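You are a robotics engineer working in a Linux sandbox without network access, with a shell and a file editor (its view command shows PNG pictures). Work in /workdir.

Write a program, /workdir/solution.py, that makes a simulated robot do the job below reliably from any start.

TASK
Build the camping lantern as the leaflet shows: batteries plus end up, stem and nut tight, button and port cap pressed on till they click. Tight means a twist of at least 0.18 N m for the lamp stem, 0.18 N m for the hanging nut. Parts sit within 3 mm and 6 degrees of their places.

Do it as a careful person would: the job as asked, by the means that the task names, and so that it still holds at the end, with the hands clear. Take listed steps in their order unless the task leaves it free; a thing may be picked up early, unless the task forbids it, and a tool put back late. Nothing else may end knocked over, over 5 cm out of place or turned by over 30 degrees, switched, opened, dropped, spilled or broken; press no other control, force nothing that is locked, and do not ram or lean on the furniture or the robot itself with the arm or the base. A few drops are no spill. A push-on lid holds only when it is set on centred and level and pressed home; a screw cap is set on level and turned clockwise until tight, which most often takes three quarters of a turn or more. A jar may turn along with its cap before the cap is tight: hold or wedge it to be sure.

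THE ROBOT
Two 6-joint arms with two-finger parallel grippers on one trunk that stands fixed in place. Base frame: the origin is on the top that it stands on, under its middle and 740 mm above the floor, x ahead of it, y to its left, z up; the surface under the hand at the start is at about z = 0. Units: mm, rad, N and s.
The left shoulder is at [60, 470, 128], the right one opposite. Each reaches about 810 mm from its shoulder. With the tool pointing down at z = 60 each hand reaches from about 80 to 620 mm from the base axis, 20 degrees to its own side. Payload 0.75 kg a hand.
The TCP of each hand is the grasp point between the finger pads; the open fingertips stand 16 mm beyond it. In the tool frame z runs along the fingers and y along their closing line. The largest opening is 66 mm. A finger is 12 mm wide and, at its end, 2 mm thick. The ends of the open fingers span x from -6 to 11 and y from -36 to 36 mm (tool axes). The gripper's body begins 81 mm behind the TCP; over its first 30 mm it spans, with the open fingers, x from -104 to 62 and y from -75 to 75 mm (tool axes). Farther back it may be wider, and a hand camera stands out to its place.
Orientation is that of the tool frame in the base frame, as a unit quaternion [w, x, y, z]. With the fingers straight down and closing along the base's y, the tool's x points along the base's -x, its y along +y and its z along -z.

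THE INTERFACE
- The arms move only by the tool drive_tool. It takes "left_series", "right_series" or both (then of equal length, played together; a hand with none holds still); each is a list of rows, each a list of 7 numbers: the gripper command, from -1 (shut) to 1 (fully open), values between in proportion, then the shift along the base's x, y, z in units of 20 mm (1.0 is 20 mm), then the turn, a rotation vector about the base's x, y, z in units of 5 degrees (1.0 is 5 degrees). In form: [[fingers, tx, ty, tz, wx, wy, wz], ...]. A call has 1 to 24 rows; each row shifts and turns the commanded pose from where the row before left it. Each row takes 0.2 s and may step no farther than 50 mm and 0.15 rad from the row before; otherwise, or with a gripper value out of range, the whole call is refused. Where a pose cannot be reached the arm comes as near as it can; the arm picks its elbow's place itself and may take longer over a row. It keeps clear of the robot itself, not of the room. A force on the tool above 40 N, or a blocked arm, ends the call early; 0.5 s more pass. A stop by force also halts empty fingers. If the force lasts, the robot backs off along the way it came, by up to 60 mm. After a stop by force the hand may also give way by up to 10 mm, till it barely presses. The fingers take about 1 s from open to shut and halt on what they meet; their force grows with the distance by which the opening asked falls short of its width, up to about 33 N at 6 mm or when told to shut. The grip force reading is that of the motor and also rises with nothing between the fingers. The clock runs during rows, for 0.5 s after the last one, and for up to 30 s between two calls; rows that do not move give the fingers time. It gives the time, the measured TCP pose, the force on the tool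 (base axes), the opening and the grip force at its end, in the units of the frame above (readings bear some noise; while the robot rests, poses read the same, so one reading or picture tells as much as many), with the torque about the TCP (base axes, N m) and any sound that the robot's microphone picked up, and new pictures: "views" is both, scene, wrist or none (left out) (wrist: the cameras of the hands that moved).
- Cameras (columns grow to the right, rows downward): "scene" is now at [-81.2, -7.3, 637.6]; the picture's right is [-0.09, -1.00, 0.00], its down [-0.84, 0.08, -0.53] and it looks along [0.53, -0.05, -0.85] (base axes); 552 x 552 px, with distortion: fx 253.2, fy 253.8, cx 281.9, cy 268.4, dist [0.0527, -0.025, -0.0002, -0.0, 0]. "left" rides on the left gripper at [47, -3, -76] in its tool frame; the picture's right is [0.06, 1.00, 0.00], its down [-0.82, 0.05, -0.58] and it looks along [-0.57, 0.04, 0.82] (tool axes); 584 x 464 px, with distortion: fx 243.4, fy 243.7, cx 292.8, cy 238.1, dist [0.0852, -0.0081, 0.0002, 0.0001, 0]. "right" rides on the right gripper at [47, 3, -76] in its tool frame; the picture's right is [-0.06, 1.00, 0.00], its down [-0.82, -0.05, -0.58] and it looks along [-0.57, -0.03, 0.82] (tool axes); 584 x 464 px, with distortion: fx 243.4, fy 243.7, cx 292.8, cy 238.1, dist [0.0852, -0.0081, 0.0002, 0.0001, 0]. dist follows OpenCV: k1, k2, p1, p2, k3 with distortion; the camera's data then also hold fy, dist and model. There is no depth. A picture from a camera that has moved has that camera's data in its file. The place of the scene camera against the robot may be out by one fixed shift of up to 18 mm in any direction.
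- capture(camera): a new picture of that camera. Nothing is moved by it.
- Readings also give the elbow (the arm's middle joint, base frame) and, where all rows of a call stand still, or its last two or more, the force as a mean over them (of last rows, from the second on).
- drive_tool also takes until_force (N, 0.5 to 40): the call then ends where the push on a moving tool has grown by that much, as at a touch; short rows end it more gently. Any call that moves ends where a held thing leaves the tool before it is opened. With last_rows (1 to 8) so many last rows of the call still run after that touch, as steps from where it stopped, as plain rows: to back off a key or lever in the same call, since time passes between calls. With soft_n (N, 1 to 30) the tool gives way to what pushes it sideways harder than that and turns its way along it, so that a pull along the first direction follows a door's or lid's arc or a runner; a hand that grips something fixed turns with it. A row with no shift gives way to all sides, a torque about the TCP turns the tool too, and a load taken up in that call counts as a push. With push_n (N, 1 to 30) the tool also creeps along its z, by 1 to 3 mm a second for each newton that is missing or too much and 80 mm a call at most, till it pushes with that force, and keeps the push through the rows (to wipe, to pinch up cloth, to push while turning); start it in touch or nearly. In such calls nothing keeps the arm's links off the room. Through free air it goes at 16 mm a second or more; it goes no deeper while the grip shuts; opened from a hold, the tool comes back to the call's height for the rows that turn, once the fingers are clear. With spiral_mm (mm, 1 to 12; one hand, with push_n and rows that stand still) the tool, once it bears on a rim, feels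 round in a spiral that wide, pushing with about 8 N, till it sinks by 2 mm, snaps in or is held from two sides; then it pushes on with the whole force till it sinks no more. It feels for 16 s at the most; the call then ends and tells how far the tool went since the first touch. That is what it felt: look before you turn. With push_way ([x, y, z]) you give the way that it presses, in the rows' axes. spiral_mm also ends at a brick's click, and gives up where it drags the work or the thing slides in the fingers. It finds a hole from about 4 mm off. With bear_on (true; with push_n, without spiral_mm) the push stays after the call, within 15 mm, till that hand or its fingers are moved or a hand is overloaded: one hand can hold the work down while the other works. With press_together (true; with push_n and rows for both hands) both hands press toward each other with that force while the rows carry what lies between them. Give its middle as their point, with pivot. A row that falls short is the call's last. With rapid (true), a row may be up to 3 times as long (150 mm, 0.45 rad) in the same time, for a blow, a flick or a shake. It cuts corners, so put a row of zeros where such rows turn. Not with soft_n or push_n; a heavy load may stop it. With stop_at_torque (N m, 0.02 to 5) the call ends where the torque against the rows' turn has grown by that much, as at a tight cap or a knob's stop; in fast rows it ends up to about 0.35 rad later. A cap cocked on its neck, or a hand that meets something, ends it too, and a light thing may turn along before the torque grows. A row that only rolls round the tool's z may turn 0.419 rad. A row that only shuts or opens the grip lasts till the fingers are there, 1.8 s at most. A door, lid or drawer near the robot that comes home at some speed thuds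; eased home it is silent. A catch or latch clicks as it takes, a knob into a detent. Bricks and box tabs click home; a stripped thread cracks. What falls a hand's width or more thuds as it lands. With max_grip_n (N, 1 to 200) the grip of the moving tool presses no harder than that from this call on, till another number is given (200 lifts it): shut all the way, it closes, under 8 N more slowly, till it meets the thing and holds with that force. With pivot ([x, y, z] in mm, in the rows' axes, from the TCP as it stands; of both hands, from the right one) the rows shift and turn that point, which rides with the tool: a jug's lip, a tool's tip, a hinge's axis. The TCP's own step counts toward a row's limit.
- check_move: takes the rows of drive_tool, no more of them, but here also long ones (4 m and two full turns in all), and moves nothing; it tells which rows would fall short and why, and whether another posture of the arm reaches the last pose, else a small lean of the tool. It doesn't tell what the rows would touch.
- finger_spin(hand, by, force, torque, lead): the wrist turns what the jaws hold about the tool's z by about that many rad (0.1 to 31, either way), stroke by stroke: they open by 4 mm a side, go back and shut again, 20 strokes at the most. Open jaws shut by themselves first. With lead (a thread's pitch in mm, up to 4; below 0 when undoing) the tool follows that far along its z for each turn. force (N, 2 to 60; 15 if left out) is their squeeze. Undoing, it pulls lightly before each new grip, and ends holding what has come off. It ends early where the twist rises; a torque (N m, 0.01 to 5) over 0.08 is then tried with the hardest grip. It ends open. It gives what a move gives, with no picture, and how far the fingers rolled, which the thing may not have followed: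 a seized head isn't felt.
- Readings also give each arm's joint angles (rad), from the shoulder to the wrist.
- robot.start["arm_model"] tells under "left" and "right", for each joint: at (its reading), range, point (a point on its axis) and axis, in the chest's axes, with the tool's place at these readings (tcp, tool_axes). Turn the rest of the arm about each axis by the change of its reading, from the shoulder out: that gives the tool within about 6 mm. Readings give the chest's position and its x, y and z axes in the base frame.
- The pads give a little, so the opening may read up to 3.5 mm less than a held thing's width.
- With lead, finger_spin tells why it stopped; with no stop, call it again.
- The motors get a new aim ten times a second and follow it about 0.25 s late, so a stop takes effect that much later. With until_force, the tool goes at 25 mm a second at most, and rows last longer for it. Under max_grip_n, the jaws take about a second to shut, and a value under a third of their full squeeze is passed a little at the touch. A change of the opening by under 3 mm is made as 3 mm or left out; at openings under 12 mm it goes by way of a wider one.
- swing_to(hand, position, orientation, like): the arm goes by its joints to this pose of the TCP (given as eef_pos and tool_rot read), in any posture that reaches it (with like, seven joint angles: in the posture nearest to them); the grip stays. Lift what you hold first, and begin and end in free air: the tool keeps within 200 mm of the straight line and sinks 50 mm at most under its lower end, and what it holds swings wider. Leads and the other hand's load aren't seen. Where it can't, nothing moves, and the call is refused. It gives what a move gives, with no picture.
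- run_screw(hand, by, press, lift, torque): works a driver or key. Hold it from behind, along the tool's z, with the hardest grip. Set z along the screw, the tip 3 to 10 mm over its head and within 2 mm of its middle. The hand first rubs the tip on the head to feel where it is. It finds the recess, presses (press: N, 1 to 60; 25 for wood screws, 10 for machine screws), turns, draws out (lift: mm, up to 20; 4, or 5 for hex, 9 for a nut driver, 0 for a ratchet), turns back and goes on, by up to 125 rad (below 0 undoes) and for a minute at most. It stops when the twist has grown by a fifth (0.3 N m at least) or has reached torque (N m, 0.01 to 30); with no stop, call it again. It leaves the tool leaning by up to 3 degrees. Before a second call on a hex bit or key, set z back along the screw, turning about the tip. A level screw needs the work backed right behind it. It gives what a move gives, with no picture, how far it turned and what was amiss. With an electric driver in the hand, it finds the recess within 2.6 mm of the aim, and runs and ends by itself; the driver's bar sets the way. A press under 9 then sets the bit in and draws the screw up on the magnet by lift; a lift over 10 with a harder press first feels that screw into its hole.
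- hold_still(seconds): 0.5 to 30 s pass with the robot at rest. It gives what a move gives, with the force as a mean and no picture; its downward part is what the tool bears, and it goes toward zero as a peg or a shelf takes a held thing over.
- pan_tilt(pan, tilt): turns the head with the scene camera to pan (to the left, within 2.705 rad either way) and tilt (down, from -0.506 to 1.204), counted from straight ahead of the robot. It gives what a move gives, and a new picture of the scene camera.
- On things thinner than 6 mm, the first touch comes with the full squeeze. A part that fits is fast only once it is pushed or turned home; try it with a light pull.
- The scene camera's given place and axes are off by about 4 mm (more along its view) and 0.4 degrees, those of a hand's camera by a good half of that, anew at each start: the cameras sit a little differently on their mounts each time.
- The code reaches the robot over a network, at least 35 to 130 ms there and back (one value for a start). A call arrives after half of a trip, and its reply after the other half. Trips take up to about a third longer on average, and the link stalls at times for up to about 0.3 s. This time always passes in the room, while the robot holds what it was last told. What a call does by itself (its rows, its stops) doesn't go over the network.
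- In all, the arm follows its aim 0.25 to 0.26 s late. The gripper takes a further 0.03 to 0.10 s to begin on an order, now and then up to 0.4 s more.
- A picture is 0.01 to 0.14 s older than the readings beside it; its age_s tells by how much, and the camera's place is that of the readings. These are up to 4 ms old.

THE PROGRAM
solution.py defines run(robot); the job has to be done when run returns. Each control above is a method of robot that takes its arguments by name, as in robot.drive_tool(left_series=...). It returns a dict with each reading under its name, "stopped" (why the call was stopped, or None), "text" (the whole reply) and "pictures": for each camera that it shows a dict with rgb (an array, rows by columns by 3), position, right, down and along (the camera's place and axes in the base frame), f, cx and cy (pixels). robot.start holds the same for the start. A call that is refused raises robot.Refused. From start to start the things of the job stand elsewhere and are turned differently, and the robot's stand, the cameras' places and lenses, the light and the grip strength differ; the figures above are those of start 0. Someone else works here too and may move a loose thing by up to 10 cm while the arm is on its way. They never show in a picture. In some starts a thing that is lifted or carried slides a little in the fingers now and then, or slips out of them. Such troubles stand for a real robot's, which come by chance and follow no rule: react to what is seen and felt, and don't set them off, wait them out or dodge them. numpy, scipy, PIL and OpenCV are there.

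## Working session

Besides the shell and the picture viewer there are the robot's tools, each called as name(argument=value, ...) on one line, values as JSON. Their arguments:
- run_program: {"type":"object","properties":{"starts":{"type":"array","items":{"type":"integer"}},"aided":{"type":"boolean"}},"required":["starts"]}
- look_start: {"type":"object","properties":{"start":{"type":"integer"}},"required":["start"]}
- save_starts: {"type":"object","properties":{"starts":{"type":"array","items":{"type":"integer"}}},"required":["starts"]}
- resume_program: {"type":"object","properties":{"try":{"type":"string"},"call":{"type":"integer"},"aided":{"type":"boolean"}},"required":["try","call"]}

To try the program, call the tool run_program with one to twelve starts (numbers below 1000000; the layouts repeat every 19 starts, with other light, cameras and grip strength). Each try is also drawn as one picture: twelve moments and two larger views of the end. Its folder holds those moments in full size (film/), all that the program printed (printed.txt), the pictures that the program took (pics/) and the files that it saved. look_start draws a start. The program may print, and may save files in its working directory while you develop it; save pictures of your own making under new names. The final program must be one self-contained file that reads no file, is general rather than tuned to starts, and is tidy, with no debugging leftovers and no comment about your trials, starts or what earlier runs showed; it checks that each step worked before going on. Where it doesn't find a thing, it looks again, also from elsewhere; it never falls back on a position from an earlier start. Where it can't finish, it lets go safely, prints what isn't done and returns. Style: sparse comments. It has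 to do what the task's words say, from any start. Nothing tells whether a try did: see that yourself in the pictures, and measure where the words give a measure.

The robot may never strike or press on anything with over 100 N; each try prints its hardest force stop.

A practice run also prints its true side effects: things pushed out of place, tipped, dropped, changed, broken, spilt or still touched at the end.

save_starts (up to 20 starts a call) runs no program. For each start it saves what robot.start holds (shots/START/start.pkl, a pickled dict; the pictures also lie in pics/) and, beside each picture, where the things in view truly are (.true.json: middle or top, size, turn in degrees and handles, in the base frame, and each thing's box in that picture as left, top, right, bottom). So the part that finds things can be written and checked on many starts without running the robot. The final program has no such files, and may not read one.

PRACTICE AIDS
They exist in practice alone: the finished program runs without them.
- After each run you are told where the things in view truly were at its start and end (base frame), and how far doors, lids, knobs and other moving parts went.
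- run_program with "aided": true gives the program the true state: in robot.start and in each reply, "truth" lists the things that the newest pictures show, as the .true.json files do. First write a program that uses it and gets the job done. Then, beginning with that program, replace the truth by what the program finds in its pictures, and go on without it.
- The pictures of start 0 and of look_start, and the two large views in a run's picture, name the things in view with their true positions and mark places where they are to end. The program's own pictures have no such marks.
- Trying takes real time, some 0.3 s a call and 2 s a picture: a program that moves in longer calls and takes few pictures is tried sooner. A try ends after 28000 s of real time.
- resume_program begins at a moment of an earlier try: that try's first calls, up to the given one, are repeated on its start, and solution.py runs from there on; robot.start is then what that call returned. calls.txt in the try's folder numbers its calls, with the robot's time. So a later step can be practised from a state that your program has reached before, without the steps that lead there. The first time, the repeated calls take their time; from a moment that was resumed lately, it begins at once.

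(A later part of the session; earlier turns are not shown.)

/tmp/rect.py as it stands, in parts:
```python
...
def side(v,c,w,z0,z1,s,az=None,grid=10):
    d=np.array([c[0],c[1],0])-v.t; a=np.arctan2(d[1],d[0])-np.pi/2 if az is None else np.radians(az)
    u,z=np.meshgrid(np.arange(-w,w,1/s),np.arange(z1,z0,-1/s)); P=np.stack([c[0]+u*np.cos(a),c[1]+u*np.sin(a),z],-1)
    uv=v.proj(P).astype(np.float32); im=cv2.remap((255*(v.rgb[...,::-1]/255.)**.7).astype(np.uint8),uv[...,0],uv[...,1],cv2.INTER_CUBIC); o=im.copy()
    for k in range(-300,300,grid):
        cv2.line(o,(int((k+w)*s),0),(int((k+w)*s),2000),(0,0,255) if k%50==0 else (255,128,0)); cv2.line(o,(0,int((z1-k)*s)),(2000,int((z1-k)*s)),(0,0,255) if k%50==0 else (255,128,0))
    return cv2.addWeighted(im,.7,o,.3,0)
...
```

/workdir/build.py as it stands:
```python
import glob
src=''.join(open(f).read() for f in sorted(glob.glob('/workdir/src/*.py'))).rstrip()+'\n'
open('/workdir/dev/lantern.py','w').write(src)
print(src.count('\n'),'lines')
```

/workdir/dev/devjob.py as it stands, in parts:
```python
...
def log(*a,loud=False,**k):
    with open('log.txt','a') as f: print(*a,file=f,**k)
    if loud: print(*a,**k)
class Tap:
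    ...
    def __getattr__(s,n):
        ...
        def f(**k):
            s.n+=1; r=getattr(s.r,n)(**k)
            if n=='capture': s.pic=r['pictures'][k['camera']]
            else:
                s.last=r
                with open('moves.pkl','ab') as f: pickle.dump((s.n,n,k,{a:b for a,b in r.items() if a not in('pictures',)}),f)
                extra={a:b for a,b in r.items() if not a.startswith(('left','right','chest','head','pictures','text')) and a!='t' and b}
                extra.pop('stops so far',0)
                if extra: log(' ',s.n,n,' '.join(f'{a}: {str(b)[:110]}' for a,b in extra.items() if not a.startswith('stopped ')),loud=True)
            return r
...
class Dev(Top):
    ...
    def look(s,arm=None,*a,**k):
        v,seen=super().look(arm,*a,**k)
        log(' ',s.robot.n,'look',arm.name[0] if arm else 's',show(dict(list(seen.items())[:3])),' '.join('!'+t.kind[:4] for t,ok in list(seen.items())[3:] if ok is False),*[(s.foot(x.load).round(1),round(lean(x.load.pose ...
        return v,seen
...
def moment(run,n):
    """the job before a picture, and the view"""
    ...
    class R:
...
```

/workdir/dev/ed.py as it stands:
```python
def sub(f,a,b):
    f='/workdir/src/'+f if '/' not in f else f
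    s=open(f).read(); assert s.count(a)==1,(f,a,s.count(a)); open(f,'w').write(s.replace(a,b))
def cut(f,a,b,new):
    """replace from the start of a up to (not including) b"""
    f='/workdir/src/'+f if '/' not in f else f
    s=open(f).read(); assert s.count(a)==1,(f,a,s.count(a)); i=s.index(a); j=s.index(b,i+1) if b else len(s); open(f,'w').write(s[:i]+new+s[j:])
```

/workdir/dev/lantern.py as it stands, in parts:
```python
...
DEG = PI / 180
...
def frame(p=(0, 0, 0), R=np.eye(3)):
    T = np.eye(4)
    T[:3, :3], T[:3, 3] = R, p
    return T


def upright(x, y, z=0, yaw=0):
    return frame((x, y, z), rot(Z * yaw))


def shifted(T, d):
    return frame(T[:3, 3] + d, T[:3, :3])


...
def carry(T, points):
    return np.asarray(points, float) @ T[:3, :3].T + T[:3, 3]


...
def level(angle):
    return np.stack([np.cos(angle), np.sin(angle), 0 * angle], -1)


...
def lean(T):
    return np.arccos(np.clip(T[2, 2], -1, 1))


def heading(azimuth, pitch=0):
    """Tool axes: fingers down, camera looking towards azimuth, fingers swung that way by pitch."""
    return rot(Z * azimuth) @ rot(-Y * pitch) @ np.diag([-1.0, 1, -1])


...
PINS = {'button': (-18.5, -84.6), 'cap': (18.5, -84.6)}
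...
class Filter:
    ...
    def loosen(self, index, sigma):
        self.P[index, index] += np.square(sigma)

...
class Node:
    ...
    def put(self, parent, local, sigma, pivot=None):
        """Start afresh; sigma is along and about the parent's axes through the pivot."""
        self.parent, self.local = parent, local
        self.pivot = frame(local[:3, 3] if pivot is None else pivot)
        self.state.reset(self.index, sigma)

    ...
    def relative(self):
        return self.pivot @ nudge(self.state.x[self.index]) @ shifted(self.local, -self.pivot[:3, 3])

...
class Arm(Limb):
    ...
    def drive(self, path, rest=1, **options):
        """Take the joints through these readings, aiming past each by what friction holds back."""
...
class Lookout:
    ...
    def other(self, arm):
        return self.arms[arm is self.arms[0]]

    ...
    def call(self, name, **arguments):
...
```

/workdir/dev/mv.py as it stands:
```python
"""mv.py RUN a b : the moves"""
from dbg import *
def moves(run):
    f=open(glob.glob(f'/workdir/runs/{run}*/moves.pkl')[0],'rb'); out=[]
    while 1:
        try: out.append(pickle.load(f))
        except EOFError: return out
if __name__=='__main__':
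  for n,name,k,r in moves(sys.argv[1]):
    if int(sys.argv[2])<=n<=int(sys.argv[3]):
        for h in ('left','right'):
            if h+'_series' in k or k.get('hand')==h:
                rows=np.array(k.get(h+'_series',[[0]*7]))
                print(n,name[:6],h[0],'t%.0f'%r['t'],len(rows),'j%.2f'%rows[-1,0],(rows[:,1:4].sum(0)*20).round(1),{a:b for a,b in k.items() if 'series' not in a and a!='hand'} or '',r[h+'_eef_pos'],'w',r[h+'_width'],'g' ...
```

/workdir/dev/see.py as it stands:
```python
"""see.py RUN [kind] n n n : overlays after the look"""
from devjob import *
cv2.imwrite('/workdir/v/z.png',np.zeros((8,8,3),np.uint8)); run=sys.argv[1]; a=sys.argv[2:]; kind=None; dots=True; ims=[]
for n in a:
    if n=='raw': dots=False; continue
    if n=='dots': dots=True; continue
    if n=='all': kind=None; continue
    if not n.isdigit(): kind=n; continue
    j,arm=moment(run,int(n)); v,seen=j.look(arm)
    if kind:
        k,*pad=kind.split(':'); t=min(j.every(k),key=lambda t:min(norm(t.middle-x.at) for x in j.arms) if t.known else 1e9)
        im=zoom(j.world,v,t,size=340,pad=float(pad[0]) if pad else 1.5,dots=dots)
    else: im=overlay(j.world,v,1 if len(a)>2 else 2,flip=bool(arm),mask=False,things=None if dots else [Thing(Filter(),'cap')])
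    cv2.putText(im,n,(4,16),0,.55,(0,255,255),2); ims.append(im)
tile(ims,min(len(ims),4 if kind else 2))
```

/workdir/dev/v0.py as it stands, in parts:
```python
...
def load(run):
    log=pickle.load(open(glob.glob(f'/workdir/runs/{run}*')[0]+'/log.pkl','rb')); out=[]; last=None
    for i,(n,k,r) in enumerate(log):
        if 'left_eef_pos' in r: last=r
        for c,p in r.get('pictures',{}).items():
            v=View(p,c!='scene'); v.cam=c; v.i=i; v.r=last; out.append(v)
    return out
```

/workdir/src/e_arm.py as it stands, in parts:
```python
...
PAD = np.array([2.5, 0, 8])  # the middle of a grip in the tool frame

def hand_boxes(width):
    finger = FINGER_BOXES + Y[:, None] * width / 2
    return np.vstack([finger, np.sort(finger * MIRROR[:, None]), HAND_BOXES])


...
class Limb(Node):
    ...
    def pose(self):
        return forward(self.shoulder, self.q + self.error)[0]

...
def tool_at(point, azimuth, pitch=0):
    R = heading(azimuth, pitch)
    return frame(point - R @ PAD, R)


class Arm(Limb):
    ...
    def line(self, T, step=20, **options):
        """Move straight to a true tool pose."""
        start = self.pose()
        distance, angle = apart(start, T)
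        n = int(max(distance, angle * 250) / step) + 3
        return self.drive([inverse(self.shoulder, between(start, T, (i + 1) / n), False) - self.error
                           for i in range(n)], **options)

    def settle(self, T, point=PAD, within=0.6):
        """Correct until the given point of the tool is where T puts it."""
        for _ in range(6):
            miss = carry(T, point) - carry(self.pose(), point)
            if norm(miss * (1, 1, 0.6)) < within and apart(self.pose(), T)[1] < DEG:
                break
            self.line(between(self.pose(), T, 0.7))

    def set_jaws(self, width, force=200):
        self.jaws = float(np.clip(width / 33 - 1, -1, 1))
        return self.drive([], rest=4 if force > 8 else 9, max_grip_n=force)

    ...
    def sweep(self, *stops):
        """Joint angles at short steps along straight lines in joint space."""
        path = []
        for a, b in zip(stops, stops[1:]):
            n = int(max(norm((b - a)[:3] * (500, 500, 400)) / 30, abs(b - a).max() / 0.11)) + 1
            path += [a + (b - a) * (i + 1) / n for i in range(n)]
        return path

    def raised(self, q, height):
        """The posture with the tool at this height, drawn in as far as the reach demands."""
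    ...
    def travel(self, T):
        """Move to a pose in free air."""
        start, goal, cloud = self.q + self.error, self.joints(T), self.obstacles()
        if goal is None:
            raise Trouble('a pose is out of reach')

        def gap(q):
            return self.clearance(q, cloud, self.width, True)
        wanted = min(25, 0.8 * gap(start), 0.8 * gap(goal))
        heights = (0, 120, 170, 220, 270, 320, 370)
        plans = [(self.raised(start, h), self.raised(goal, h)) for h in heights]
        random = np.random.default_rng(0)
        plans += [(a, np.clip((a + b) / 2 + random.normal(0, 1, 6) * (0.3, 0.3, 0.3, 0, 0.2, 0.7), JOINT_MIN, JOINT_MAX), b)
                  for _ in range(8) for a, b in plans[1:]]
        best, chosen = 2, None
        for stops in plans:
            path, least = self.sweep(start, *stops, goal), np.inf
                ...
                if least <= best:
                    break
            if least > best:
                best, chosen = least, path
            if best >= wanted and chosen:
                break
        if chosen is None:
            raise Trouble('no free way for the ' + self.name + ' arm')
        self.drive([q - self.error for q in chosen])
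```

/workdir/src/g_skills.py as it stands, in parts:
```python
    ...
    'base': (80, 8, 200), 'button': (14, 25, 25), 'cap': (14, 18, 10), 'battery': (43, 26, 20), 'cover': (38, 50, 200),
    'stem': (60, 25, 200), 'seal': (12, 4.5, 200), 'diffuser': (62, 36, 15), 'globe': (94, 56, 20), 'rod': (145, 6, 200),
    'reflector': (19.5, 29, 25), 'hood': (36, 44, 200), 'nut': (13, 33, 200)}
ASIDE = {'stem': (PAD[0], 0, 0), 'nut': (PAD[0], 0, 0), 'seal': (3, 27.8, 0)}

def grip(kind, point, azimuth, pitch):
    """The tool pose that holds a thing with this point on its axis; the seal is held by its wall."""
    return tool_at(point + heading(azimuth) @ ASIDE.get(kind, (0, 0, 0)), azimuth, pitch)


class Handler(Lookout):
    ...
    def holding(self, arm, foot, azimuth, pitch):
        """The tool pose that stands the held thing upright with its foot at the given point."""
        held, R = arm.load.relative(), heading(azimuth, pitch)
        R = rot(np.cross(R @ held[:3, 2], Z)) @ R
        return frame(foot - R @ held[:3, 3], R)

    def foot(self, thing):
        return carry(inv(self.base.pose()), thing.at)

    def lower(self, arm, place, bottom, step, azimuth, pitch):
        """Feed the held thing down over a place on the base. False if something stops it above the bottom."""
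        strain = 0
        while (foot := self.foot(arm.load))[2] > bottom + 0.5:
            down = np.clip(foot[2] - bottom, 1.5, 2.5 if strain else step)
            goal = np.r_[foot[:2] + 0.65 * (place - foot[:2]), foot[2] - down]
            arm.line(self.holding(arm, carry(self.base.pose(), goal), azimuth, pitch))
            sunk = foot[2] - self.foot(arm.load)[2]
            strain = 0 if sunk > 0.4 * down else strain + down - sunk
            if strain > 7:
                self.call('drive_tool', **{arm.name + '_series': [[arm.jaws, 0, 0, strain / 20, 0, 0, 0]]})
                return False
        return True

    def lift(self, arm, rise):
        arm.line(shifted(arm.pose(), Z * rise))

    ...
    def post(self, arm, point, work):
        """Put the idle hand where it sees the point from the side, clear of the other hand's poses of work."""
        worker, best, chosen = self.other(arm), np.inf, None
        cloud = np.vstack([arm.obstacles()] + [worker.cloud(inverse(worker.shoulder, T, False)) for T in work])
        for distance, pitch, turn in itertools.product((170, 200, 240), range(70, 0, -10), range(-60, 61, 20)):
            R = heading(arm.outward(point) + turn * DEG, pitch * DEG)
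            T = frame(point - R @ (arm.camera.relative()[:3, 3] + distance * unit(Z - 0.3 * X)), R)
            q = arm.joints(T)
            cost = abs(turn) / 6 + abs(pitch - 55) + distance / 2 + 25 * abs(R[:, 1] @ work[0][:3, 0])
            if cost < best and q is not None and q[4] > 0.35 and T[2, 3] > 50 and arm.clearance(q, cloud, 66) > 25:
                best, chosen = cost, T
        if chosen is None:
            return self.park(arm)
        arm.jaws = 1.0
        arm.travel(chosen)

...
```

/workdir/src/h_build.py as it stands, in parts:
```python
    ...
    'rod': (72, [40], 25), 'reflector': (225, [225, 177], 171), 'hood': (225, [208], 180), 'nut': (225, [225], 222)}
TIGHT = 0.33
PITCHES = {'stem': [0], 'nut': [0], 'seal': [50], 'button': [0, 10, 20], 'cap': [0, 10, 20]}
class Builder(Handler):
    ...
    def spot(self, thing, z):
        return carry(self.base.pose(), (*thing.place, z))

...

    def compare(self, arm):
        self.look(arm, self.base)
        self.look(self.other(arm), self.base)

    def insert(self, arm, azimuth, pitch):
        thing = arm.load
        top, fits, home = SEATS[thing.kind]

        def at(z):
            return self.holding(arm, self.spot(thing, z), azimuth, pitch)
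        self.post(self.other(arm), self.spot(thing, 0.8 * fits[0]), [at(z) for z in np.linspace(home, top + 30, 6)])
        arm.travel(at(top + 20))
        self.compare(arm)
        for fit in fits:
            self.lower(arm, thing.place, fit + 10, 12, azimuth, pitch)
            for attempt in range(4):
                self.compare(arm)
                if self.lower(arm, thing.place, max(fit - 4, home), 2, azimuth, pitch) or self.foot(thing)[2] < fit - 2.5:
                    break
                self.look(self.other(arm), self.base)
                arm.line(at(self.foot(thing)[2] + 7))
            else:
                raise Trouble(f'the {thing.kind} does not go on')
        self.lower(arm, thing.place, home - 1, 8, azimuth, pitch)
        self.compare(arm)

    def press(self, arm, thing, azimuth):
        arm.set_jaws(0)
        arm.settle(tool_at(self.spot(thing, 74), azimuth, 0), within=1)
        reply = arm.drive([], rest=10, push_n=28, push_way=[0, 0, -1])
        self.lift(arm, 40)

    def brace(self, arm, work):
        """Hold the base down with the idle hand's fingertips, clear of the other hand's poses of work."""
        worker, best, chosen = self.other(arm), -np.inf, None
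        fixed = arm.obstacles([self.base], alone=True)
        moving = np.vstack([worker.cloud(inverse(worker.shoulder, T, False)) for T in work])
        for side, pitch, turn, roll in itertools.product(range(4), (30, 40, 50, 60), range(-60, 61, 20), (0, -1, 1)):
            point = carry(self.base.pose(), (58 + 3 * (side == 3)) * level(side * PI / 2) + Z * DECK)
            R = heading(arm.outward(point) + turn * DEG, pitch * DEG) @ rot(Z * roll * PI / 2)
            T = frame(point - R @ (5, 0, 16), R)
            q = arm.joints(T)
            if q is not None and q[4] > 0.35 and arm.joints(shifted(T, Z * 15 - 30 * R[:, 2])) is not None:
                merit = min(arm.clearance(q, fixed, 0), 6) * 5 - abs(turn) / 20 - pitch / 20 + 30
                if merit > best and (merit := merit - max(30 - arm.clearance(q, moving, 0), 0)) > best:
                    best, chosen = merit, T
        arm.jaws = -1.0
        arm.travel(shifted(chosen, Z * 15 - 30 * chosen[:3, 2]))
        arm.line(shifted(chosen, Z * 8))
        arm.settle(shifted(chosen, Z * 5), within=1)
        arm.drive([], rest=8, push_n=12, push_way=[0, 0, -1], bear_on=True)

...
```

```bash
cd /workdir/dev; sed -n '/^92 pick l stem/,/^257 install seal/p' ../runs/024_start20/log.txt | cut -c1-330 | grep -v '^$' | grep -v "look l base.*  *$" | head -70; python see.py 024_start20 seal:1.7 220 $(grep -A30 "^22[0-9] lower" ../runs/024_start20/log.txt | grep -o "2[45][0-9] look" | cut -c1-3)
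```

```text
92 pick l stem 48 0 w24.6
  94 look l stem:0.78,1 !leaf:0.35,2 rack:0.60,12 !rod (array([-33.9, 480.8,  60.9]), 1.3, True, 24.6)
94 post r  
95 post r 
  97 look l base:0.90,2 cove:0.56,0 stem:0.76,0  (array([  3.8,  -1.3, 129.2]), 1.0, True, 24.6)
  98 look r base:0.69,1 cove:0.77,1 stem:0.45,2  (array([  4.3,  -1.6, 129.1]), 1.1, True, 24.6)
98 lower l     
(2.1 1.0 109.0 F4)99 lower l True
  100 look l base:0.89,1 cove:0.47,0 stem:0.78,1  (array([  1.4,   1.4, 109.4]), 0.9, True, 24.6)
  101 look r base:0.68,0 cove:0.77,0 stem:0.66,1  (array([  2. ,   1.1, 109.2]), 0.5, True, 24.6)
101 lower l     
(-0.0 0.7 107.8 F4)(0.3 -0.1 105.5 F5)(0.0 0.1 104.2 F3)(-0.3 0.3 101.5 F3)(-0.7 0.1 99.2 F1)(-0.8 -0.4 100.1 F-7)(0.1 0.2 97.7 F-2)(-0.3 0.3 96.6 F2)(-1.5 1.0 94.4 F-1)110 lower l True
110 lower l     
110 lower l True
  111 look l base:0.91,0 cove:0.46,0 stem:0.78,1  (array([-1.6,  1.2, 94.5]), 0.3, True, 24.6)
  112 look r base:0.66,0 cove:0.77,0 stem:0.69,3  (array([-0.6,  0.7, 94.3]), 0.4, True, 24.6)
112 release l base 
113 release l base 
113 brace r 
119 brace r 
[-39.9 0.03 z163.6][75.2 0.05 z163.4][149.6 0.07 z162.8]  137 look l base:0.87,0 cove:0.55,1 stem:0.77,4 !batt
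[-39.6 0.04 z158.6][75.5 0.07 z159.0][149.8 0.10 z159.1]  152 look l base:0.69,5 cove:0.53,1 stem:0.72,1 !diff !batt
[-40.5 0.07 z159.7][74.9 0.07 z158.6][149.4 0.05 z157.8]  167 look l base:0.83,9 cove:0.54,1 stem:0.75,3 !refl !batt
[-40.2 0.08 z161.9][75.0 0.09 z162.6][149.3 0.14 z163.4]  182 look l base:0.81,6 cove:0.57,1 stem:0.75,2 !refl
[-40.4 0.02 z158.8][74.6 -0.01 z159.3]  192 drive_tool stopped: stopped in row 5 (left hand): the torque grew by the amount asked; the commanded pose is now the measured one
  203 look r base:0.72,13 cove:0.76,9 stem:0.63,2 !batt !seal
203 install stem [ 0.1  0.  90. ] tilt 0.2
203 install seal
203 pick l seal -74 50
  206 look l seal:0.87,8 !glob
  208 look l seal:0.81,1 !glob
  211 look l seal:0.70,0 !hood
218 pick l seal -74 50 w3.4
  220 look l seal:0.69,1 !hood (array([287.5,  46.9,  52. ]), 1.0, True, 3.4)
220 post r  
222 post r 
  224 look l   (array([  8.1,  -3.2, 259.7]), 2.3, True, 3.1)
  225 look r base:0.76,1 cove:0.67,1 stem:0.61,1 !refl (array([  8.1,  -3.2, 259.7]), 2.3, None, 3.1)
225 lower l     
(-0.5 -0.2 251.4 F2)(-0.7 0.4 240.0 F5)(-1.8 -0.2 229.6 F5)(-0.5 0.0 217.9 F5)(-0.5 -0.1 205.8 F6)(0.2 -0.5 193.7 F6)(-0.8 -1.0 182.1 F5)(-0.7 -1.0 170.4 F5)(0.4 -0.3 158.7 F6)(-0.3 0.8 146.4 F5)(-0.1 1.1 134.1 F5)(1.0 0.7 122.2 F5)(0.5 0.9 108.9 F4)(0.6 0.7 98.2 F4)239 lower l True
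  240 look l base:0.93,1 cove:0.78,6  (array([-0.1, -1.4, 94.9]), 0.7, True, 3.1)
  241 look r base:0.69,0 cove:0.63,0  (array([-0.1, -1.4, 95. ]), 0.5, True, 3.1)
241 lower l     
(-1.3 -0.4 92.2 F-0)(-0.5 -0.7 90.7 F5)(-0.7 -0.8 88.0 F4)(-0.7 -0.7 86.7 F5)(-0.2 -0.6 86.4 F5)(-0.2 -0.7 86.4 F8)(-0.1 -0.7 86.4 F9)(0.2 -0.9 86.4 F8)(1.1 -0.4 85.3 F8)250 lower l True
250 lower l     
(1.5 -0.5 84.3 F10)251 lower l True
  252 look l base:0.77,0 cove:0.82,1  (array([ 1.1, -0.7, 85.9]), 3.0, True, 3.1)
  253 look r base:0.68,0 cove:0.66,1  (array([ 1.1, -0.7, 85.8]), 3.1, True, 3.1)
253 release l base 
254 release l base 
  256 look l base:0.94,1 cove:0.71,6 !stem
  257 look r !base:0.26,0 !cove:0.24,0 !stem:0.28,0 
257 install seal [ 1.   0.8 85.6] tilt 3.9
```

View /workdir/v/z.png

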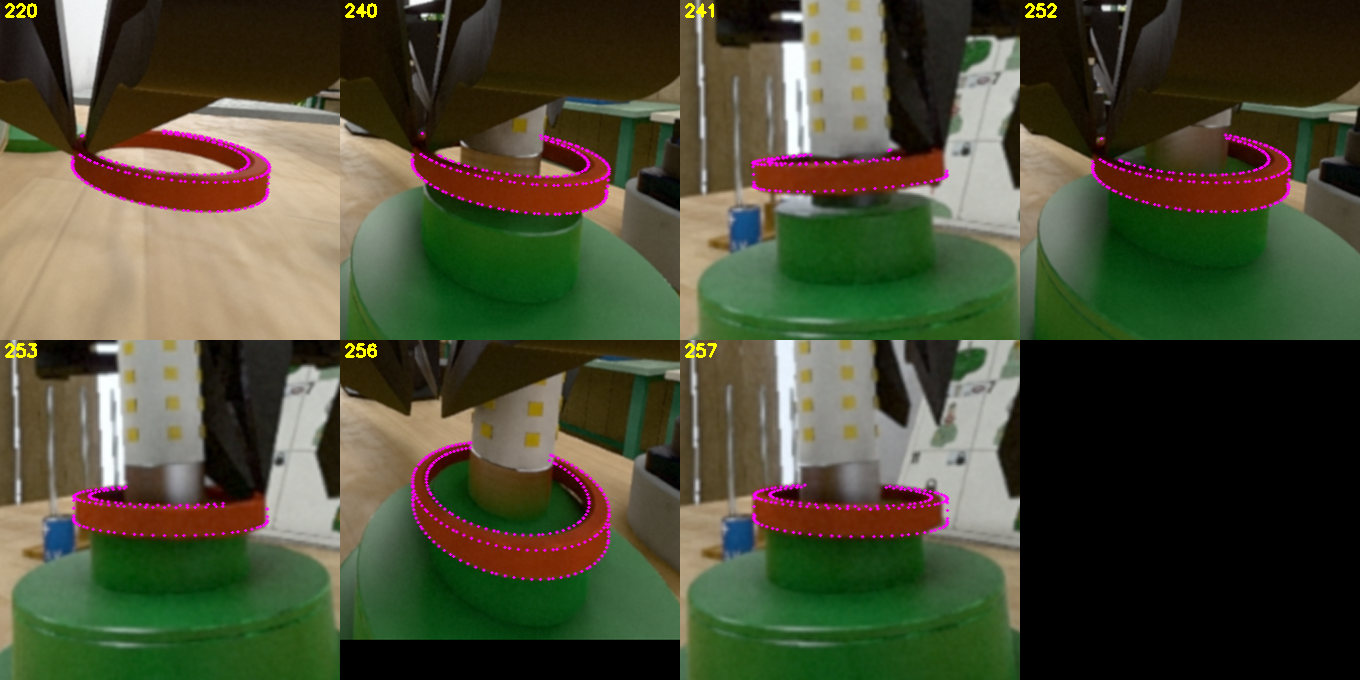

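```bash
cd /workdir/dev; grep -A1 "192 drive" ../runs/024_start20/log.txt | tail -1 | cut -c1-400; python mv.py 024_start20 188 200 T | cut -c1-200
```

```text
[93.9 -0.29S z159.1][93.5 -0.17 z159.2][93.5 -0.04 z159.2][93.5 0.12 z159.1][93.7 0.22 z159.1][94.6 0.29 z159.1][95.3 0.33 z159.1]  202 look l base:0.72,9 cove:0.55,0 
188 drive_ l t389 4 j0.17 [-0.4  0.1 -1. ]  [201.8, 1.5, 161.2] w 38.6 g 0.0 F [5.8, -20.0, 3.2] T [0.28, 0.01, 0.01]  
189 drive_ l t391 4 j-1.00 [0. 0. 0.] {'max_grip_n': 200} [201.4, 1.4, 161.2] w 24.9 g 33.2 F [2.7, -7.8, -0.4] T [0.0, 0.01, 0.0]  
190 drive_ l t396 23 j-1.00 [0. 0. 0.] {'stop_at_torque': 0.1} [200.2, 4.1, 161.0] w 24.9 g 32.7 F [-5.7, 18.7, -9.5] T [-0.27, -0.18, 0.02]  
191 drive_ l t401 23 j-1.00 [0. 0. 0.] {'stop_at_torque': 0.1} [204.0, 4.2, 161.6] w 25.5 g 32.8 F [-5.6, 18.8, -11.0] T [-0.92, -0.45, 0.0]  
192 drive_ l t403 16 j-1.00 [0. 0. 0.] {'stop_at_torque': 0.1} [204.9, 3.5, 161.4] w 25.5 g 32.5 F [-1.1, 7.6, -0.1] T [-1.13, -0.14, -0.23] stopped in row 5 (left hand): the torque grew by the amount
193 drive_ l t404 4 j-1.00 [0. 0. 0.]  [204.9, 3.6, 161.5] w 25.5 g 32.7 F [-4.7, 16.2, -0.3] T [-0.9, -0.08, -0.11]  
194 drive_ l t406 4 j-1.00 [0. 0. 0.]  [204.9, 3.6, 161.5] w 25.5 g 33.0 F [-6.2, 17.6, -1.0] T [-0.72, -0.08, 0.01]  
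195 drive_ l t407 4 j-1.00 [0. 0. 0.]  [204.9, 3.6, 161.4] w 25.5 g 32.7 F [4.7, -15.5, 9.6] T [0.12, 0.12, 0.12]  
196 drive_ l t408 4 j-1.00 [0. 0. 0.]  [204.9, 3.6, 161.4] w 25.5 g 33.3 F [3.4, -10.7, 5.7] T [0.04, -0.21, 0.2]  
197 drive_ l t410 4 j-1.00 [0. 0. 0.]  [205.0, 3.6, 161.4] w 25.2 g 33.1 F [-4.3, 11.3, -1.2] T [0.03, -0.25, 0.27]  
198 drive_ l t411 4 j-1.00 [0. 0. 0.]  [205.0, 3.5, 161.4] w 25.2 g 33.1 F [1.0, -5.2, 1.1] T [0.05, -0.27, 0.31]  
199 drive_ l t413 4 j0.19 [0. 0. 0.] {'max_grip_n': 200} [204.9, 3.4, 161.4] w 39.2 g 0.2 F [-1.1, 5.3, -2.9] T [-0.31, 0.0, -0.01]  
200 drive_ r t415 6 j-1.00 [-14.  -19.4  43.6]  [147.8, -77.2, 75.3] w 0.0 g 26.8 F [0.7, 8.7, -5.6] T [0.03, -0.08, 0.03]  
```

```bash
cd /workdir/dev; cat > ecc.py <<'E'
from mv import *
cur=[]
for n,name,k,r in moves(sys.argv[1]):
    for h in ('left','right'):
        if h+'_series' in k:
            rows=np.array(k[h+'_series']); w,x,y,z=r[h+'_tool_rot']; R=Rotation.from_quat([x,y,z,w]).as_matrix(); e=(np.array(r[h+'_eef_pos']),R,r[h+'_width'])
            if 'max_grip_n' in k:
                if len(cur)>2:
                    A=np.vstack([np.c_[np.eye(2),-R[:2,:2]] for p,R,w in cur]); b=np.concatenate([p[:2] for p,R,w in cur]); s=np.linalg.lstsq(A,b,rcond=None)[0]
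                    print(n,h,s,(A@s-b).std().round(2),[w for *_,w in cur])
                cur=[e]
            elif 'stop_at_torque' in k: cur.append(e)
E
python ecc.py 024_start20; python ecc.py 023_start20|head -1; python - <<'E'
import pickle,numpy as np
s=pickle.load(open('/workdir/shots/1/start.pkl','rb')); m=s['arm_model']['left']; print(m['joints'][-1] if 'joints' in m else m.keys(), m['tcp'], m['tool_axes'])
from devjob import *
for n in (137,152,167,182,202):
    j,a=moment('024_start20',n); j.look(a); print(a.camera.relative()[:3,3], j.world.state.x[a.sag]/DEG, j.world.state.x[j.arms[1].sag]/DEG, j.base.at)
E
```

```text
133 left [200.69   1.45  -0.47  -0.37] 0.25 [24.6, 24.6, 24.9, 24.6]
148 left [201.13   2.16  -1.43   0.09] 0.55 [24.9, 24.9, 25.2, 24.6]
163 left [201.12   3.24  -3.32  -0.11] 0.2 [24.6, 24.6, 24.9, 24.6]
178 left [202.12   3.12  -2.65  -0.22] 0.41 [24.6, 24.6, 25.8, 24.6]
199 left [202.16   3.14  -2.22  -0.18] 0.31 [24.9, 24.9, 25.5, 25.5]
130 left [329.1   89.68 143.15 -57.66] 95.14 [24.6, 24.6, 24.6, 24.6, 24.6]
dict_keys(['at', 'range', 'point', 'axis', 'slides', 'tcp', 'tool_axes']) [311.3, 166.9, 156.6] [[-0.9999, 0.0017, 0.0111], [0.0018, 1.0, 0.0094], [-0.0111, 0.0094, -0.9999]]
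[ 47.23  -3.11 -73.18] [ 0.    0.16  0.38  0.05 -0.05  0.  ] [ 0.   -0.03  0.27  0.04 -0.07  0.  ] [198.06  -0.15   0.  ]
[ 47.25  -3.09 -73.17] [ 0.    0.16  0.42  0.04 -0.03  0.  ] [ 0.   -0.02  0.26  0.05 -0.05  0.  ] [198.    -0.05   0.  ]
[ 47.25  -3.11 -73.16] [ 0.    0.15  0.43  0.05 -0.02  0.  ] [ 0.   -0.02  0.26  0.04 -0.05  0.  ] [198.01  -0.07   0.  ]
[ 47.27  -3.12 -73.15] [ 0.    0.14  0.49  0.03 -0.01  0.  ] [ 0.   -0.    0.25  0.05 -0.03  0.  ] [197.92   0.02   0.  ]
[ 47.24  -3.   -73.22] [ 0.    0.16  0.59 -0.04 -0.08  0.  ] [0.   0.01 0.21 0.05 0.02 0.  ] [197.75   0.48   0.  ]
```

```bash
cd /workdir && cat > /tmp/e.py <<'E'
import sys; sys.path.insert(0,'/workdir/dev')
from ed import *
sub('h_build.py',"""    def compare(self, arm):
""","""    def compare(self, arm, jostled=0.7):
        self.world.state.loosen(self.base.index, jostled * JOSTLE)
""")
sub('h_build.py',"TIGHT = 0.33","JOSTLE = np.array([1, 1, 0, 0, 0, DEG])\nTIGHT = 0.34")
sub('h_build.py',"""            self.look(arm, self.base)
            arm.settle(grip(""","""            self.world.state.loosen(self.base.index, 2 * JOSTLE)
            self.look(arm, self.base)
            arm.settle(grip(""")
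sub('g_skills.py',"'stem': (PAD[0], 0, 0), 'nut': (PAD[0], 0, 0)","'stem': (1.8, 0, 0), 'nut': (1.8, 0, 0)")
sub('h_build.py',"""        self.compare(arm)
        if thing.kind in PINS:
            self.press(arm, thing, give)
""","""        self.compare(arm, 2)
        if thing.kind in PINS:
            self.press(arm, thing, give)
        if thing.kind == 'seal':
            self.slide_seal(arm, thing, give, pitch)
""")
sub('h_build.py',"    def brace(self",'''    def slide_seal(self, arm, seal, azimuth, pitch):
        """Push the seal down its boss with a fingertip on either side."""
        def astride(z):
            return tool_at(self.spot(seal, z) - 3 * level(azimuth), azimuth, pitch)
        arm.line(shifted(arm.pose(), -45 * level(azimuth)))
        arm.set_jaws(55)
        arm.line(shifted(astride(125), -45 * level(azimuth)))
        arm.line(astride(120))
        self.compare(arm)
        arm.settle(astride(110))
        for z in range(106, 76, -4):
            now = arm.pose()
            r = arm.line(shifted(astride(z), 0.35 * (now - astride(z))[:3, 3] * (1, 1, 0)))
            print((carry(inv(self.base.pose()), carry(arm.pose(), (7.6, 0, 16)))).round(1), r[arm.name + '_ft_force'][2], end='')
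        self.compare(arm)
        arm.line(astride(115))
        seal.put(self.base, upright(0, 0, 72), np.array([0.5, 0.5, 5, 0.02, 0.02, 0]))
        self.compare(arm, 2)
        arm.line(shifted(astride(125), -45 * level(azimuth)))

    def brace(self''')
sub('e_arm.py',"""        wanted = min(25,""","""        for rise in (20, 40, 60, 80) * (gap(start) < 4):
            if gap(start := self.raised(start, self.at[2] + rise)) > 4:
                break
        wanted = min(25,""")
sub('e_arm.py',"(20, 40, 60, 80) * (gap(start) < 4)","(20, 40, 60, 80) if gap(start) < 4 else ()")
sub('e_arm.py',"for q in chosen])","for q in self.sweep(self.q + self.error, start) + chosen])")
E
python /tmp/e.py && python build.py
```

```text
1366 lines
```

run_program(starts=[20])

```text
start 20: the program ran to its end; ended at 728 s after 425 calls; force stops 0; side effects: lamp globe is still touched; picture: runs/025_start20/film.png
truly, at the start (base frame, mm): lantern base middle [188.0, -11.0, 50.0], turned -43.0 degrees; large battery middle [328.0, -215.0, 25.0], turned -156.0 degrees; guard rod middle [320.0, 348.0, 88.0], turned -80.0 degrees; large battery middle [122.0, 197.0, 25.0], turned 13.0 degrees; guard rod middle [362.0, 356.0, 88.0], turned -80.0 degrees; large battery middle [290.0, 272.0, 25.0], turned -177.0 degrees; guard rod middle [405.0, 364.0, 88.0], turned -80.0 degrees; large battery middle [348.0, 287.0, 25.0], turned -30.0 degrees; guard rod middle [447.0, 372.0, 88.0], turned -80.0 degrees; battery cover middle [393.0, 185.0, 23.0], turned -19.0 degrees; diffuser tube middle [106.0, 257.0, 37.0], turned 58.0 degrees; globe seal middle [443.0, -160.0, 4.0], turned 2.0 degrees; lantern globe middle [572.0, -185.0, 50.0], turned -9.0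 degrees; reflector disc middle [372.0, -8.0, 12.0], turned -151.0 degrees; lantern hood middle [597.0, -352.0, 20.0], turned 158.0 degrees; lamp stem middle [502.0, 382.0, 76.0], turned -80.0 degrees
truly, at the end (base frame, mm): lantern base middle [187.0, -7.0, 50.0], turned -39.0 degrees; large battery middle [328.0, -215.0, 25.0], turned -156.0 degrees; guard rod middle [319.0, 348.0, 88.0], turned -79.0 degrees; large battery middle [122.0, 197.0, 25.0], turned 13.0 degrees; guard rod middle [362.0, 356.0, 88.0], turned -79.0 degrees; large battery middle [290.0, 272.0, 25.0], turned -177.0 degrees; guard rod middle [404.0, 364.0, 88.0], turned -79.0 degrees; guard rod middle [446.0, 372.0, 88.0], turned -79.0 degrees; battery cover middle [200.0, 9.0, 65.0], turned -53.0 degrees; diffuser tube middle [201.0, 9.0, 125.0], turned 63.0 degrees; globe seal middle [204.0, 7.0, 85.0], turned -40.0 degrees; lantern globe middle [197.0, 12.0, 150.0], turned 38.0 degrees; reflector disc middle [372.0, -8.0, 12.0], turned -151.0 degrees; lantern hood middle [597.0, -352.0, 20.0], turned 158.0 degrees; lamp stem middle [200.0, 9.0, 156.0], turned 153.0 degrees; hanging nut middle [274.0, -286.0, 17.0], turned 120.0 degrees
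42 pick l cover -41 0 w48.4
75 install cover [ 0.2  0.5 42.2] tilt 0.3
91 pick l stem 48 0 w24.6
  195 drive_tool stopped: stopped in row 20 (left hand): the torque grew by the amount asked; the commanded pose is now the measured one
206 install stem [ 0.1 -0.1 89.8] tilt 0.1
221 pick l seal -74 50 w3.1
[-0.9  0.2 97.5] 5.0[-0.8 -0.7 94. ] 5.2[ 0.1 -1.5 91.9] 8.1[ 1.  -3.1 88.9] 9.6[ 2.2  1.7 78.6] 7.7[ 2.   1.5 78.4] 7.5[ 1.2 -2.1 77.7] 11.9[ 2.9 -1.9 77.5] 19.5288 install seal [-0.  0. 72.] tilt 0.0
301 pick l diffuser -79 10 w34.2
345 install diffuser [ 0.8  0.7 88.3] tilt 1.2
356 pick r globe 29 20 w57.1
425 install globe TROUBLE the globe does not go on
FAILED 425 Trouble('the globe does not go on') [('insist', 1354), ('install', 1340), ('insert', 1251)]
MARK 425
```

```bash
cd /workdir/dev; sed -n '/^221 pick l seal/,/^288 install/p;/^345 install globe/,$p' ../runs/025_start20/log.txt | cut -c1-250 | grep -v '^$' | grep -v "lower .   *$" | head -50; python see.py 025_start20 raw cover:1.2 $(sed -n '/^221 pick l seal/,/^288 install/p' ../runs/025_start20/log.txt | grep -o "2[5-8][0-9] look" | cut -c1-3|tail -8)
```

```text
221 pick l seal -74 50 w3.1
  223 look l seal:0.67,0 !hood (array([291.2,  34.9,  51.7]), 0.6, True, 3.1)
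223 post r  
226 post r 
  229 look l   (array([  6.8,  -2.7, 260.5]), 1.8, True, 3.1)
  230 look r base:0.81,1 cove:0.67,1 stem:0.50,1  (array([  6.7,  -2.6, 260.5]), 1.8, None, 3.1)
(-0.8 0.5 248.6 F4)(-0.7 0.3 237.7 F5)(-0.6 0.3 227.9 F5)(-0.8 -0.4 216.2 F5)(-0.9 -0.7 205.0 F6)(-1.0 -0.3 192.6 F5)(0.9 -0.0 180.8 F5)(0.0 1.7 169.0 F5)(-0.6 0.2 156.7 F6)(-0.1 -0.1 145.3 F5)(-0.9 -0.5 131.7 F5)(-0.4 -1.0 120.1 F5)(-0.4 0.2 107.2 F
  245 look l base:0.89,0 cove:0.70,1  (array([-0.3,  0.6, 96.8]), 1.0, True, 3.1)
  246 look r base:0.80,3 cove:0.64,1 stem:0.66,0  (array([-0.4,  0.6, 96.7]), 0.7, True, 3.1)
(-0.8 0.0 94.1 F0)(-1.3 0.3 91.3 F0)(-0.1 0.1 90.2 F-0)(1.4 0.0 88.5 F4)(0.5 -0.8 86.9 F5)(0.6 -1.0 86.6 F7)(0.6 -0.8 85.9 F6)253 lower l True
(1.2 -0.4 85.4 F5)(1.3 -0.3 85.2 F6)(1.0 -0.1 84.9 F3)256 lower l True
  257 look l base:0.93,0 cove:0.84,5  (array([ 0.8, -1. , 85.3]), 1.9, True, 3.1)
  258 look r base:0.83,1 cove:0.64,1 stem:0.66,0  (array([ 1. , -0.5, 85.8]), 1.5, True, 3.1)
258 release l base 
259 release l base 
  261 look l base:0.94,0 cove:0.78,1 !stem
  262 look r base:0.80,1 cove:0.63,1 stem:0.48,0 
  267 look l base:0.93,1 cove:0.74,0 !stem
  268 look r base:0.82,2 cove:0.65,1 !stem:0.36,0 
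  283 look l base:0.78,1 cove:0.77,1 !seal
  284 look r base:0.82,2 cove:0.60,1 !seal
  286 look l base:0.84,1 cove:0.66,0 !seal
  287 look r base:0.80,2 cove:0.59,1 stem:0.48,0 !seal
288 install seal [-0.  0. 72.] tilt 0.0
345 install globe
345 pick r globe 29 20
  348 look r leaf:0.78,12 hood:0.84,4 
  350 look r leaf:0.76,3 hood:0.85,1 
  353 look r leaf:0.71,1 hood:0.84,0 
356 pick r globe 29 20 w57.1
  358 look r leaf:0.79,2 hood:0.83,1 !glob (array([416.3,  83.3,  53.1]), 0.8, False, 57.1)
358 post l  
360 post l 
  362 look r base:0.58,6 !cove:0.43,0 stem:0.59,1  (array([ -5.4,   0.5, 251.8]), 1.1, True, 56.8)
  363 look l base:0.65,3 cove:0.67,0 !seal (array([ -5.5,   0.5, 251.9]), 1.1, None, 56.8)
(-3.3 1.6 237.5 F13)(-2.4 -0.8 224.8 F12)(-0.6 -1.2 213.9 F9)(1.0 -0.1 201.7 F8)(0.6 0.4 190.4 F6)(0.5 -0.3 177.2 F7)(0.5 -1.2 166.7 F6)(0.2 -0.9 154.7 F5)(0.3 -0.6 142.1 F4)(0.7 -1.0 129.7 F4)(-0.6 -1.4 119.3 F1)(-0.9 -0.0 108.7 F4)(0.9 -0.4 99.5 F4
  378 look r base:0.85,1 !cove:0.45,0 stem:0.72,4 !seal (array([ 1.4, -2.8, 99.6]), 1.1, True, 56.8)
  379 look l base:0.64,2 cove:0.67,0 !seal !glob (array([ 1.4, -2.7, 99.5]), 1.1, False, 56.8)
(-0.5 -0.0 98.7 F6)(-1.3 1.6 98.2 F5)(-1.4 0.1 97.0 F0)(-1.8 0.5 96.8 F10)(-1.8 0.7 96.8 F15)(-1.8 1.0 96.8 F13)(-1.8 0.8 96.7 F11)387 lower r False
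  388 look l base:0.63,0 cove:0.66,0 !seal !glob (array([ 0.5, -4.3, 96.6]), 1.0, False, 56.6)
(3.6 0.2 102.4 F-6)  390 look r base:0.84,0 !cove:0.37,0 stem:0.66,2 !seal (array([  4.8,  -0.1, 102.2]), 1.1, True, 56.6)
  391 look l base:0.65,2 cove:0.64,0 !seal !glob (array([  4.8,  -0.1, 102.2]), 1.1, False, 56.6)
(3.0 2.7 101.5 F7)(0.7 1.6 101.3 F1)(-1.9 0.8 98.0 F6)(-1.8 0.6 97.5 F6)(-2.4 1.7 97.2 F12)(-2.8 2.6 96.2 F15)(-2.1 0.4 95.8 F6)(-2.1 0.5 95.8 F17)(-2.2 0.7 95.6 F18)(-1.9 -0.1 95.6 F11)402 lower r False
  403 look l base:0.63,1 cove:0.65,0 !seal !glob (array([-0. , -3.4, 95.9]), 1.3, False, 56.6)
(0.3 -4.0 95.9 F4)  405 look r base:0.84,0 !cove:0.36,0 stem:0.67,2 !batt !seal (array([ 1.3, -4.5, 96.1]), 1.9, True, 56.6)
  406 look l base:0.61,0 cove:0.64,0 !seal !glob (array([ 1.3, -4.4, 96. ]), 1.9, False, 56.6)
(0.3 -2.5 95.8 F7)(-0.1 -1.2 96.1 F9)(-0.7 0.2 95.7 F8)(-1.6 1.1 95.7 F11)411 lower r False
  412 look l base:0.60,0 cove:0.63,0 !seal !glob (array([-1.1,  0.6, 95.8]), 0.5, False, 56.6)
(4.3 -0.2 98.1 F3)  414 look r base:0.83,0 !cove:0.41,0 stem:0.67,3 !seal (array([ 2.5,  2.6, 97.4]), 0.1, True, 56.6)
  415 look l base:0.63,0 cove:0.66,0 !seal !glob (array([ 2.5,  2.5, 97.5]), 0.1, False, 56.6)
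```

View /workdir/v/z.png

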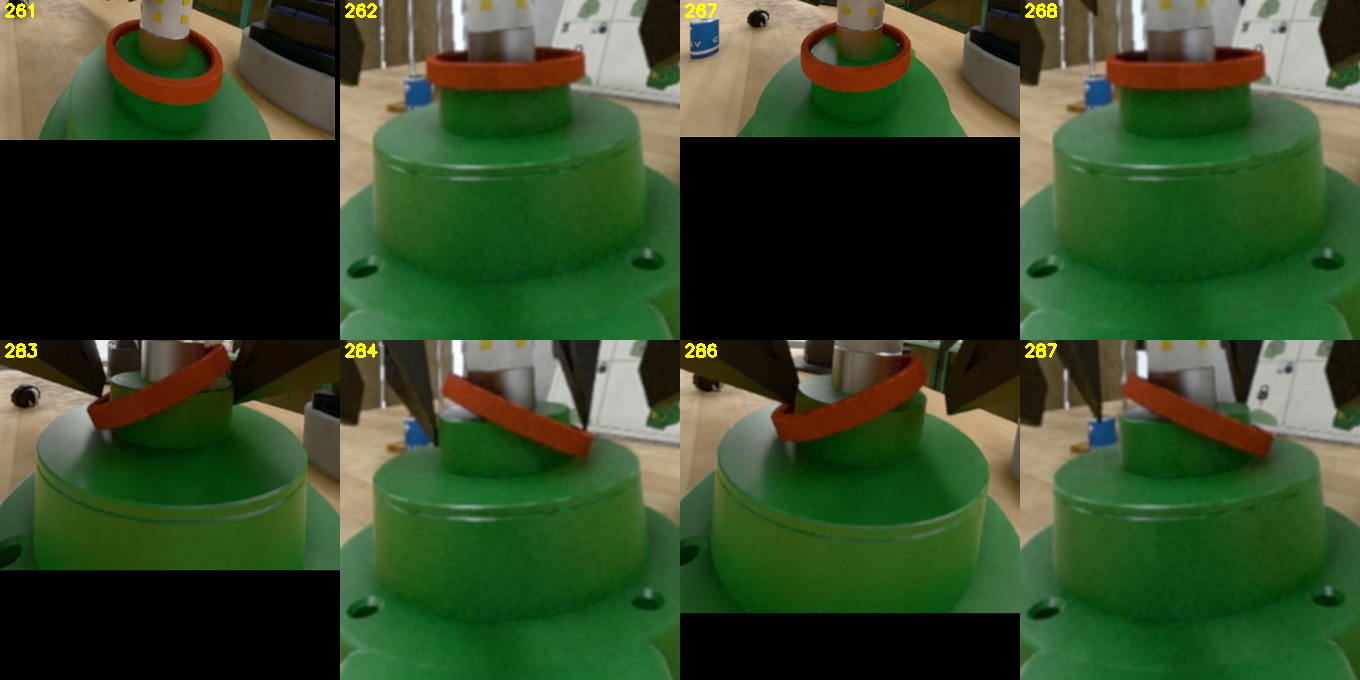

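```bash
cd /workdir && cat > /tmp/e.py <<'E'
import sys; sys.path.insert(0,'/workdir/dev')
from ed import *
cut('g_skills.py',"    def lower(self","    def lift(",'''    def where(self, arm, point):
        return carry(inv(self.base.pose()) @ arm.pose(), point)

    def feed(self, arm, point, R, target, step, gain=0.65):
        """Bring a point of the tool down to a target on the base. False if something stops it short."""
        strain = 0
        while (miss := target - self.where(arm, point))[2] < -0.5:
            down = np.clip(-miss[2], 1.5, 2.5 if strain else step)
            goal = target - miss + np.r_[gain * miss[:2], -down]
            arm.line(frame(carry(self.base.pose(), goal) - R @ point, R))
            sunk = (target - miss - self.where(arm, point))[2]
            strain = 0 if sunk > 0.4 * down else strain + down - sunk
            if strain > 7:
                self.call('drive_tool', **{arm.name + '_series': [[arm.jaws, 0, 0, strain / 20, 0, 0, 0]]})
                return False
        return True

    def lower(self, arm, place, bottom, step, azimuth, pitch):
        R = self.holding(arm, Z, azimuth, pitch)[:3, :3]
        return self.feed(arm, arm.load.relative()[:3, 3], R, np.r_[place, bottom], step)

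''')
cut('h_build.py',"    def slide_seal(","    def brace(",'''    def slide_seal(self, arm, seal, azimuth, pitch):
        """Push the seal down its boss with a fingertip on either side."""
        R, back = heading(azimuth, pitch), -45 * level(azimuth)

        def astride(z):
            return frame(self.spot(seal, z) - R @ TIP, R)
        arm.line(shifted(arm.pose(), back))
        arm.set_jaws(52.3)
        arm.line(shifted(astride(118), back))
        for bottom in (90, 76):
            arm.line(astride(115))
            self.compare(arm)
            self.feed(arm, TIP, R, Z * (self.foot(seal)[2] + 11), 4)
            print('above', self.where(arm, TIP), arm.width)
            while (z := self.where(arm, TIP)[2]) > bottom + 0.5:
                ok = self.feed(arm, TIP, R, Z * max(bottom, z - 3), 3, 0.3)
                print(self.where(arm, TIP), self.robot.last[arm.name + '_ft_force'][2], end='')
                if not ok: break
            self.world.state.loosen(seal.index, np.array([1, 1, 8, 0.05, 0.05, 0]))
            self.compare(arm)
            print('seal', self.foot(seal), lean(seal.pose()) / DEG)
        arm.line(astride(110))
        self.compare(arm, 2)
        arm.line(shifted(astride(118), back))

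''')
sub('e_arm.py',"\n\n\ndef hand_boxes","\nTIP = np.array([7, 0, 16])\n\n\ndef hand_boxes")
E
python /tmp/e.py && python build.py; cd dev;  python see.py 025_start20 globe:1.15 353 358 362 378 379 raw 358 378 379
```

```text
1379 lines
```

View /workdir/v/z.png

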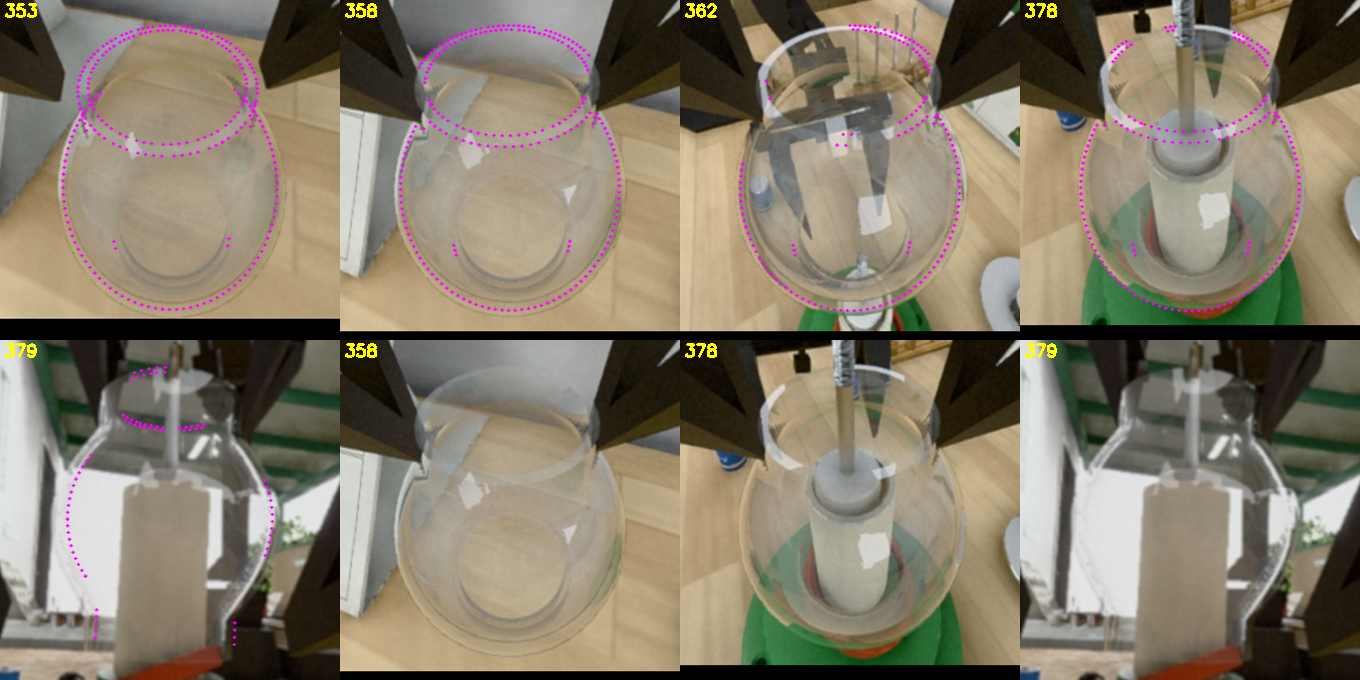

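```bash
cd /workdir && cat > /tmp/e.py <<'E'
import sys; sys.path.insert(0,'/workdir/dev')
from ed import *
sub('g_skills.py',"'globe': (94, 56, 20)","'globe': (96, 56, 20)")
sub('g_skills.py',"""for T in work])
        for distance, pitch, turn in itertools.product((170, 200, 240), range(70, 0, -10), range(-60, 61, 20)):""","""for T in work]
                          + [carry(T @ worker.load.relative(), worker.load.shape.cloud) for T in work])
        for distance, pitch, turn in itertools.product((170, 200, 240), range(70, 0, -10), range(-60, 61, 20)):""")
sub('g_skills.py',"abs(pitch - 55)","abs(pitch - 45)")
sub('h_build.py',"""                self.look(self.other(arm), self.base)
                arm.line(at(self.foot(thing)[2] + 7))
""","""                self.look(self.other(arm), self.base)
                if attempt:
                    arm.drive([], rest=4, push_n=8, spiral_mm=3, push_way=[0, 0, -1])
                    if self.foot(thing)[2] < fit - 2.5:
                        break
                arm.line(at(self.foot(thing)[2] + 10))
""")
sub('/workdir/dev/devjob.py',"if extra: log(","if 'spiral_mm' in k: extra['text']=r['text'][:300]\n                if extra: log(")
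sub('/workdir/dev/devjob.py',"[:110]","[:70 if a=='stopped' else 200]")
E
python /tmp/e.py && python build.py
```

```text
1384 lines
```

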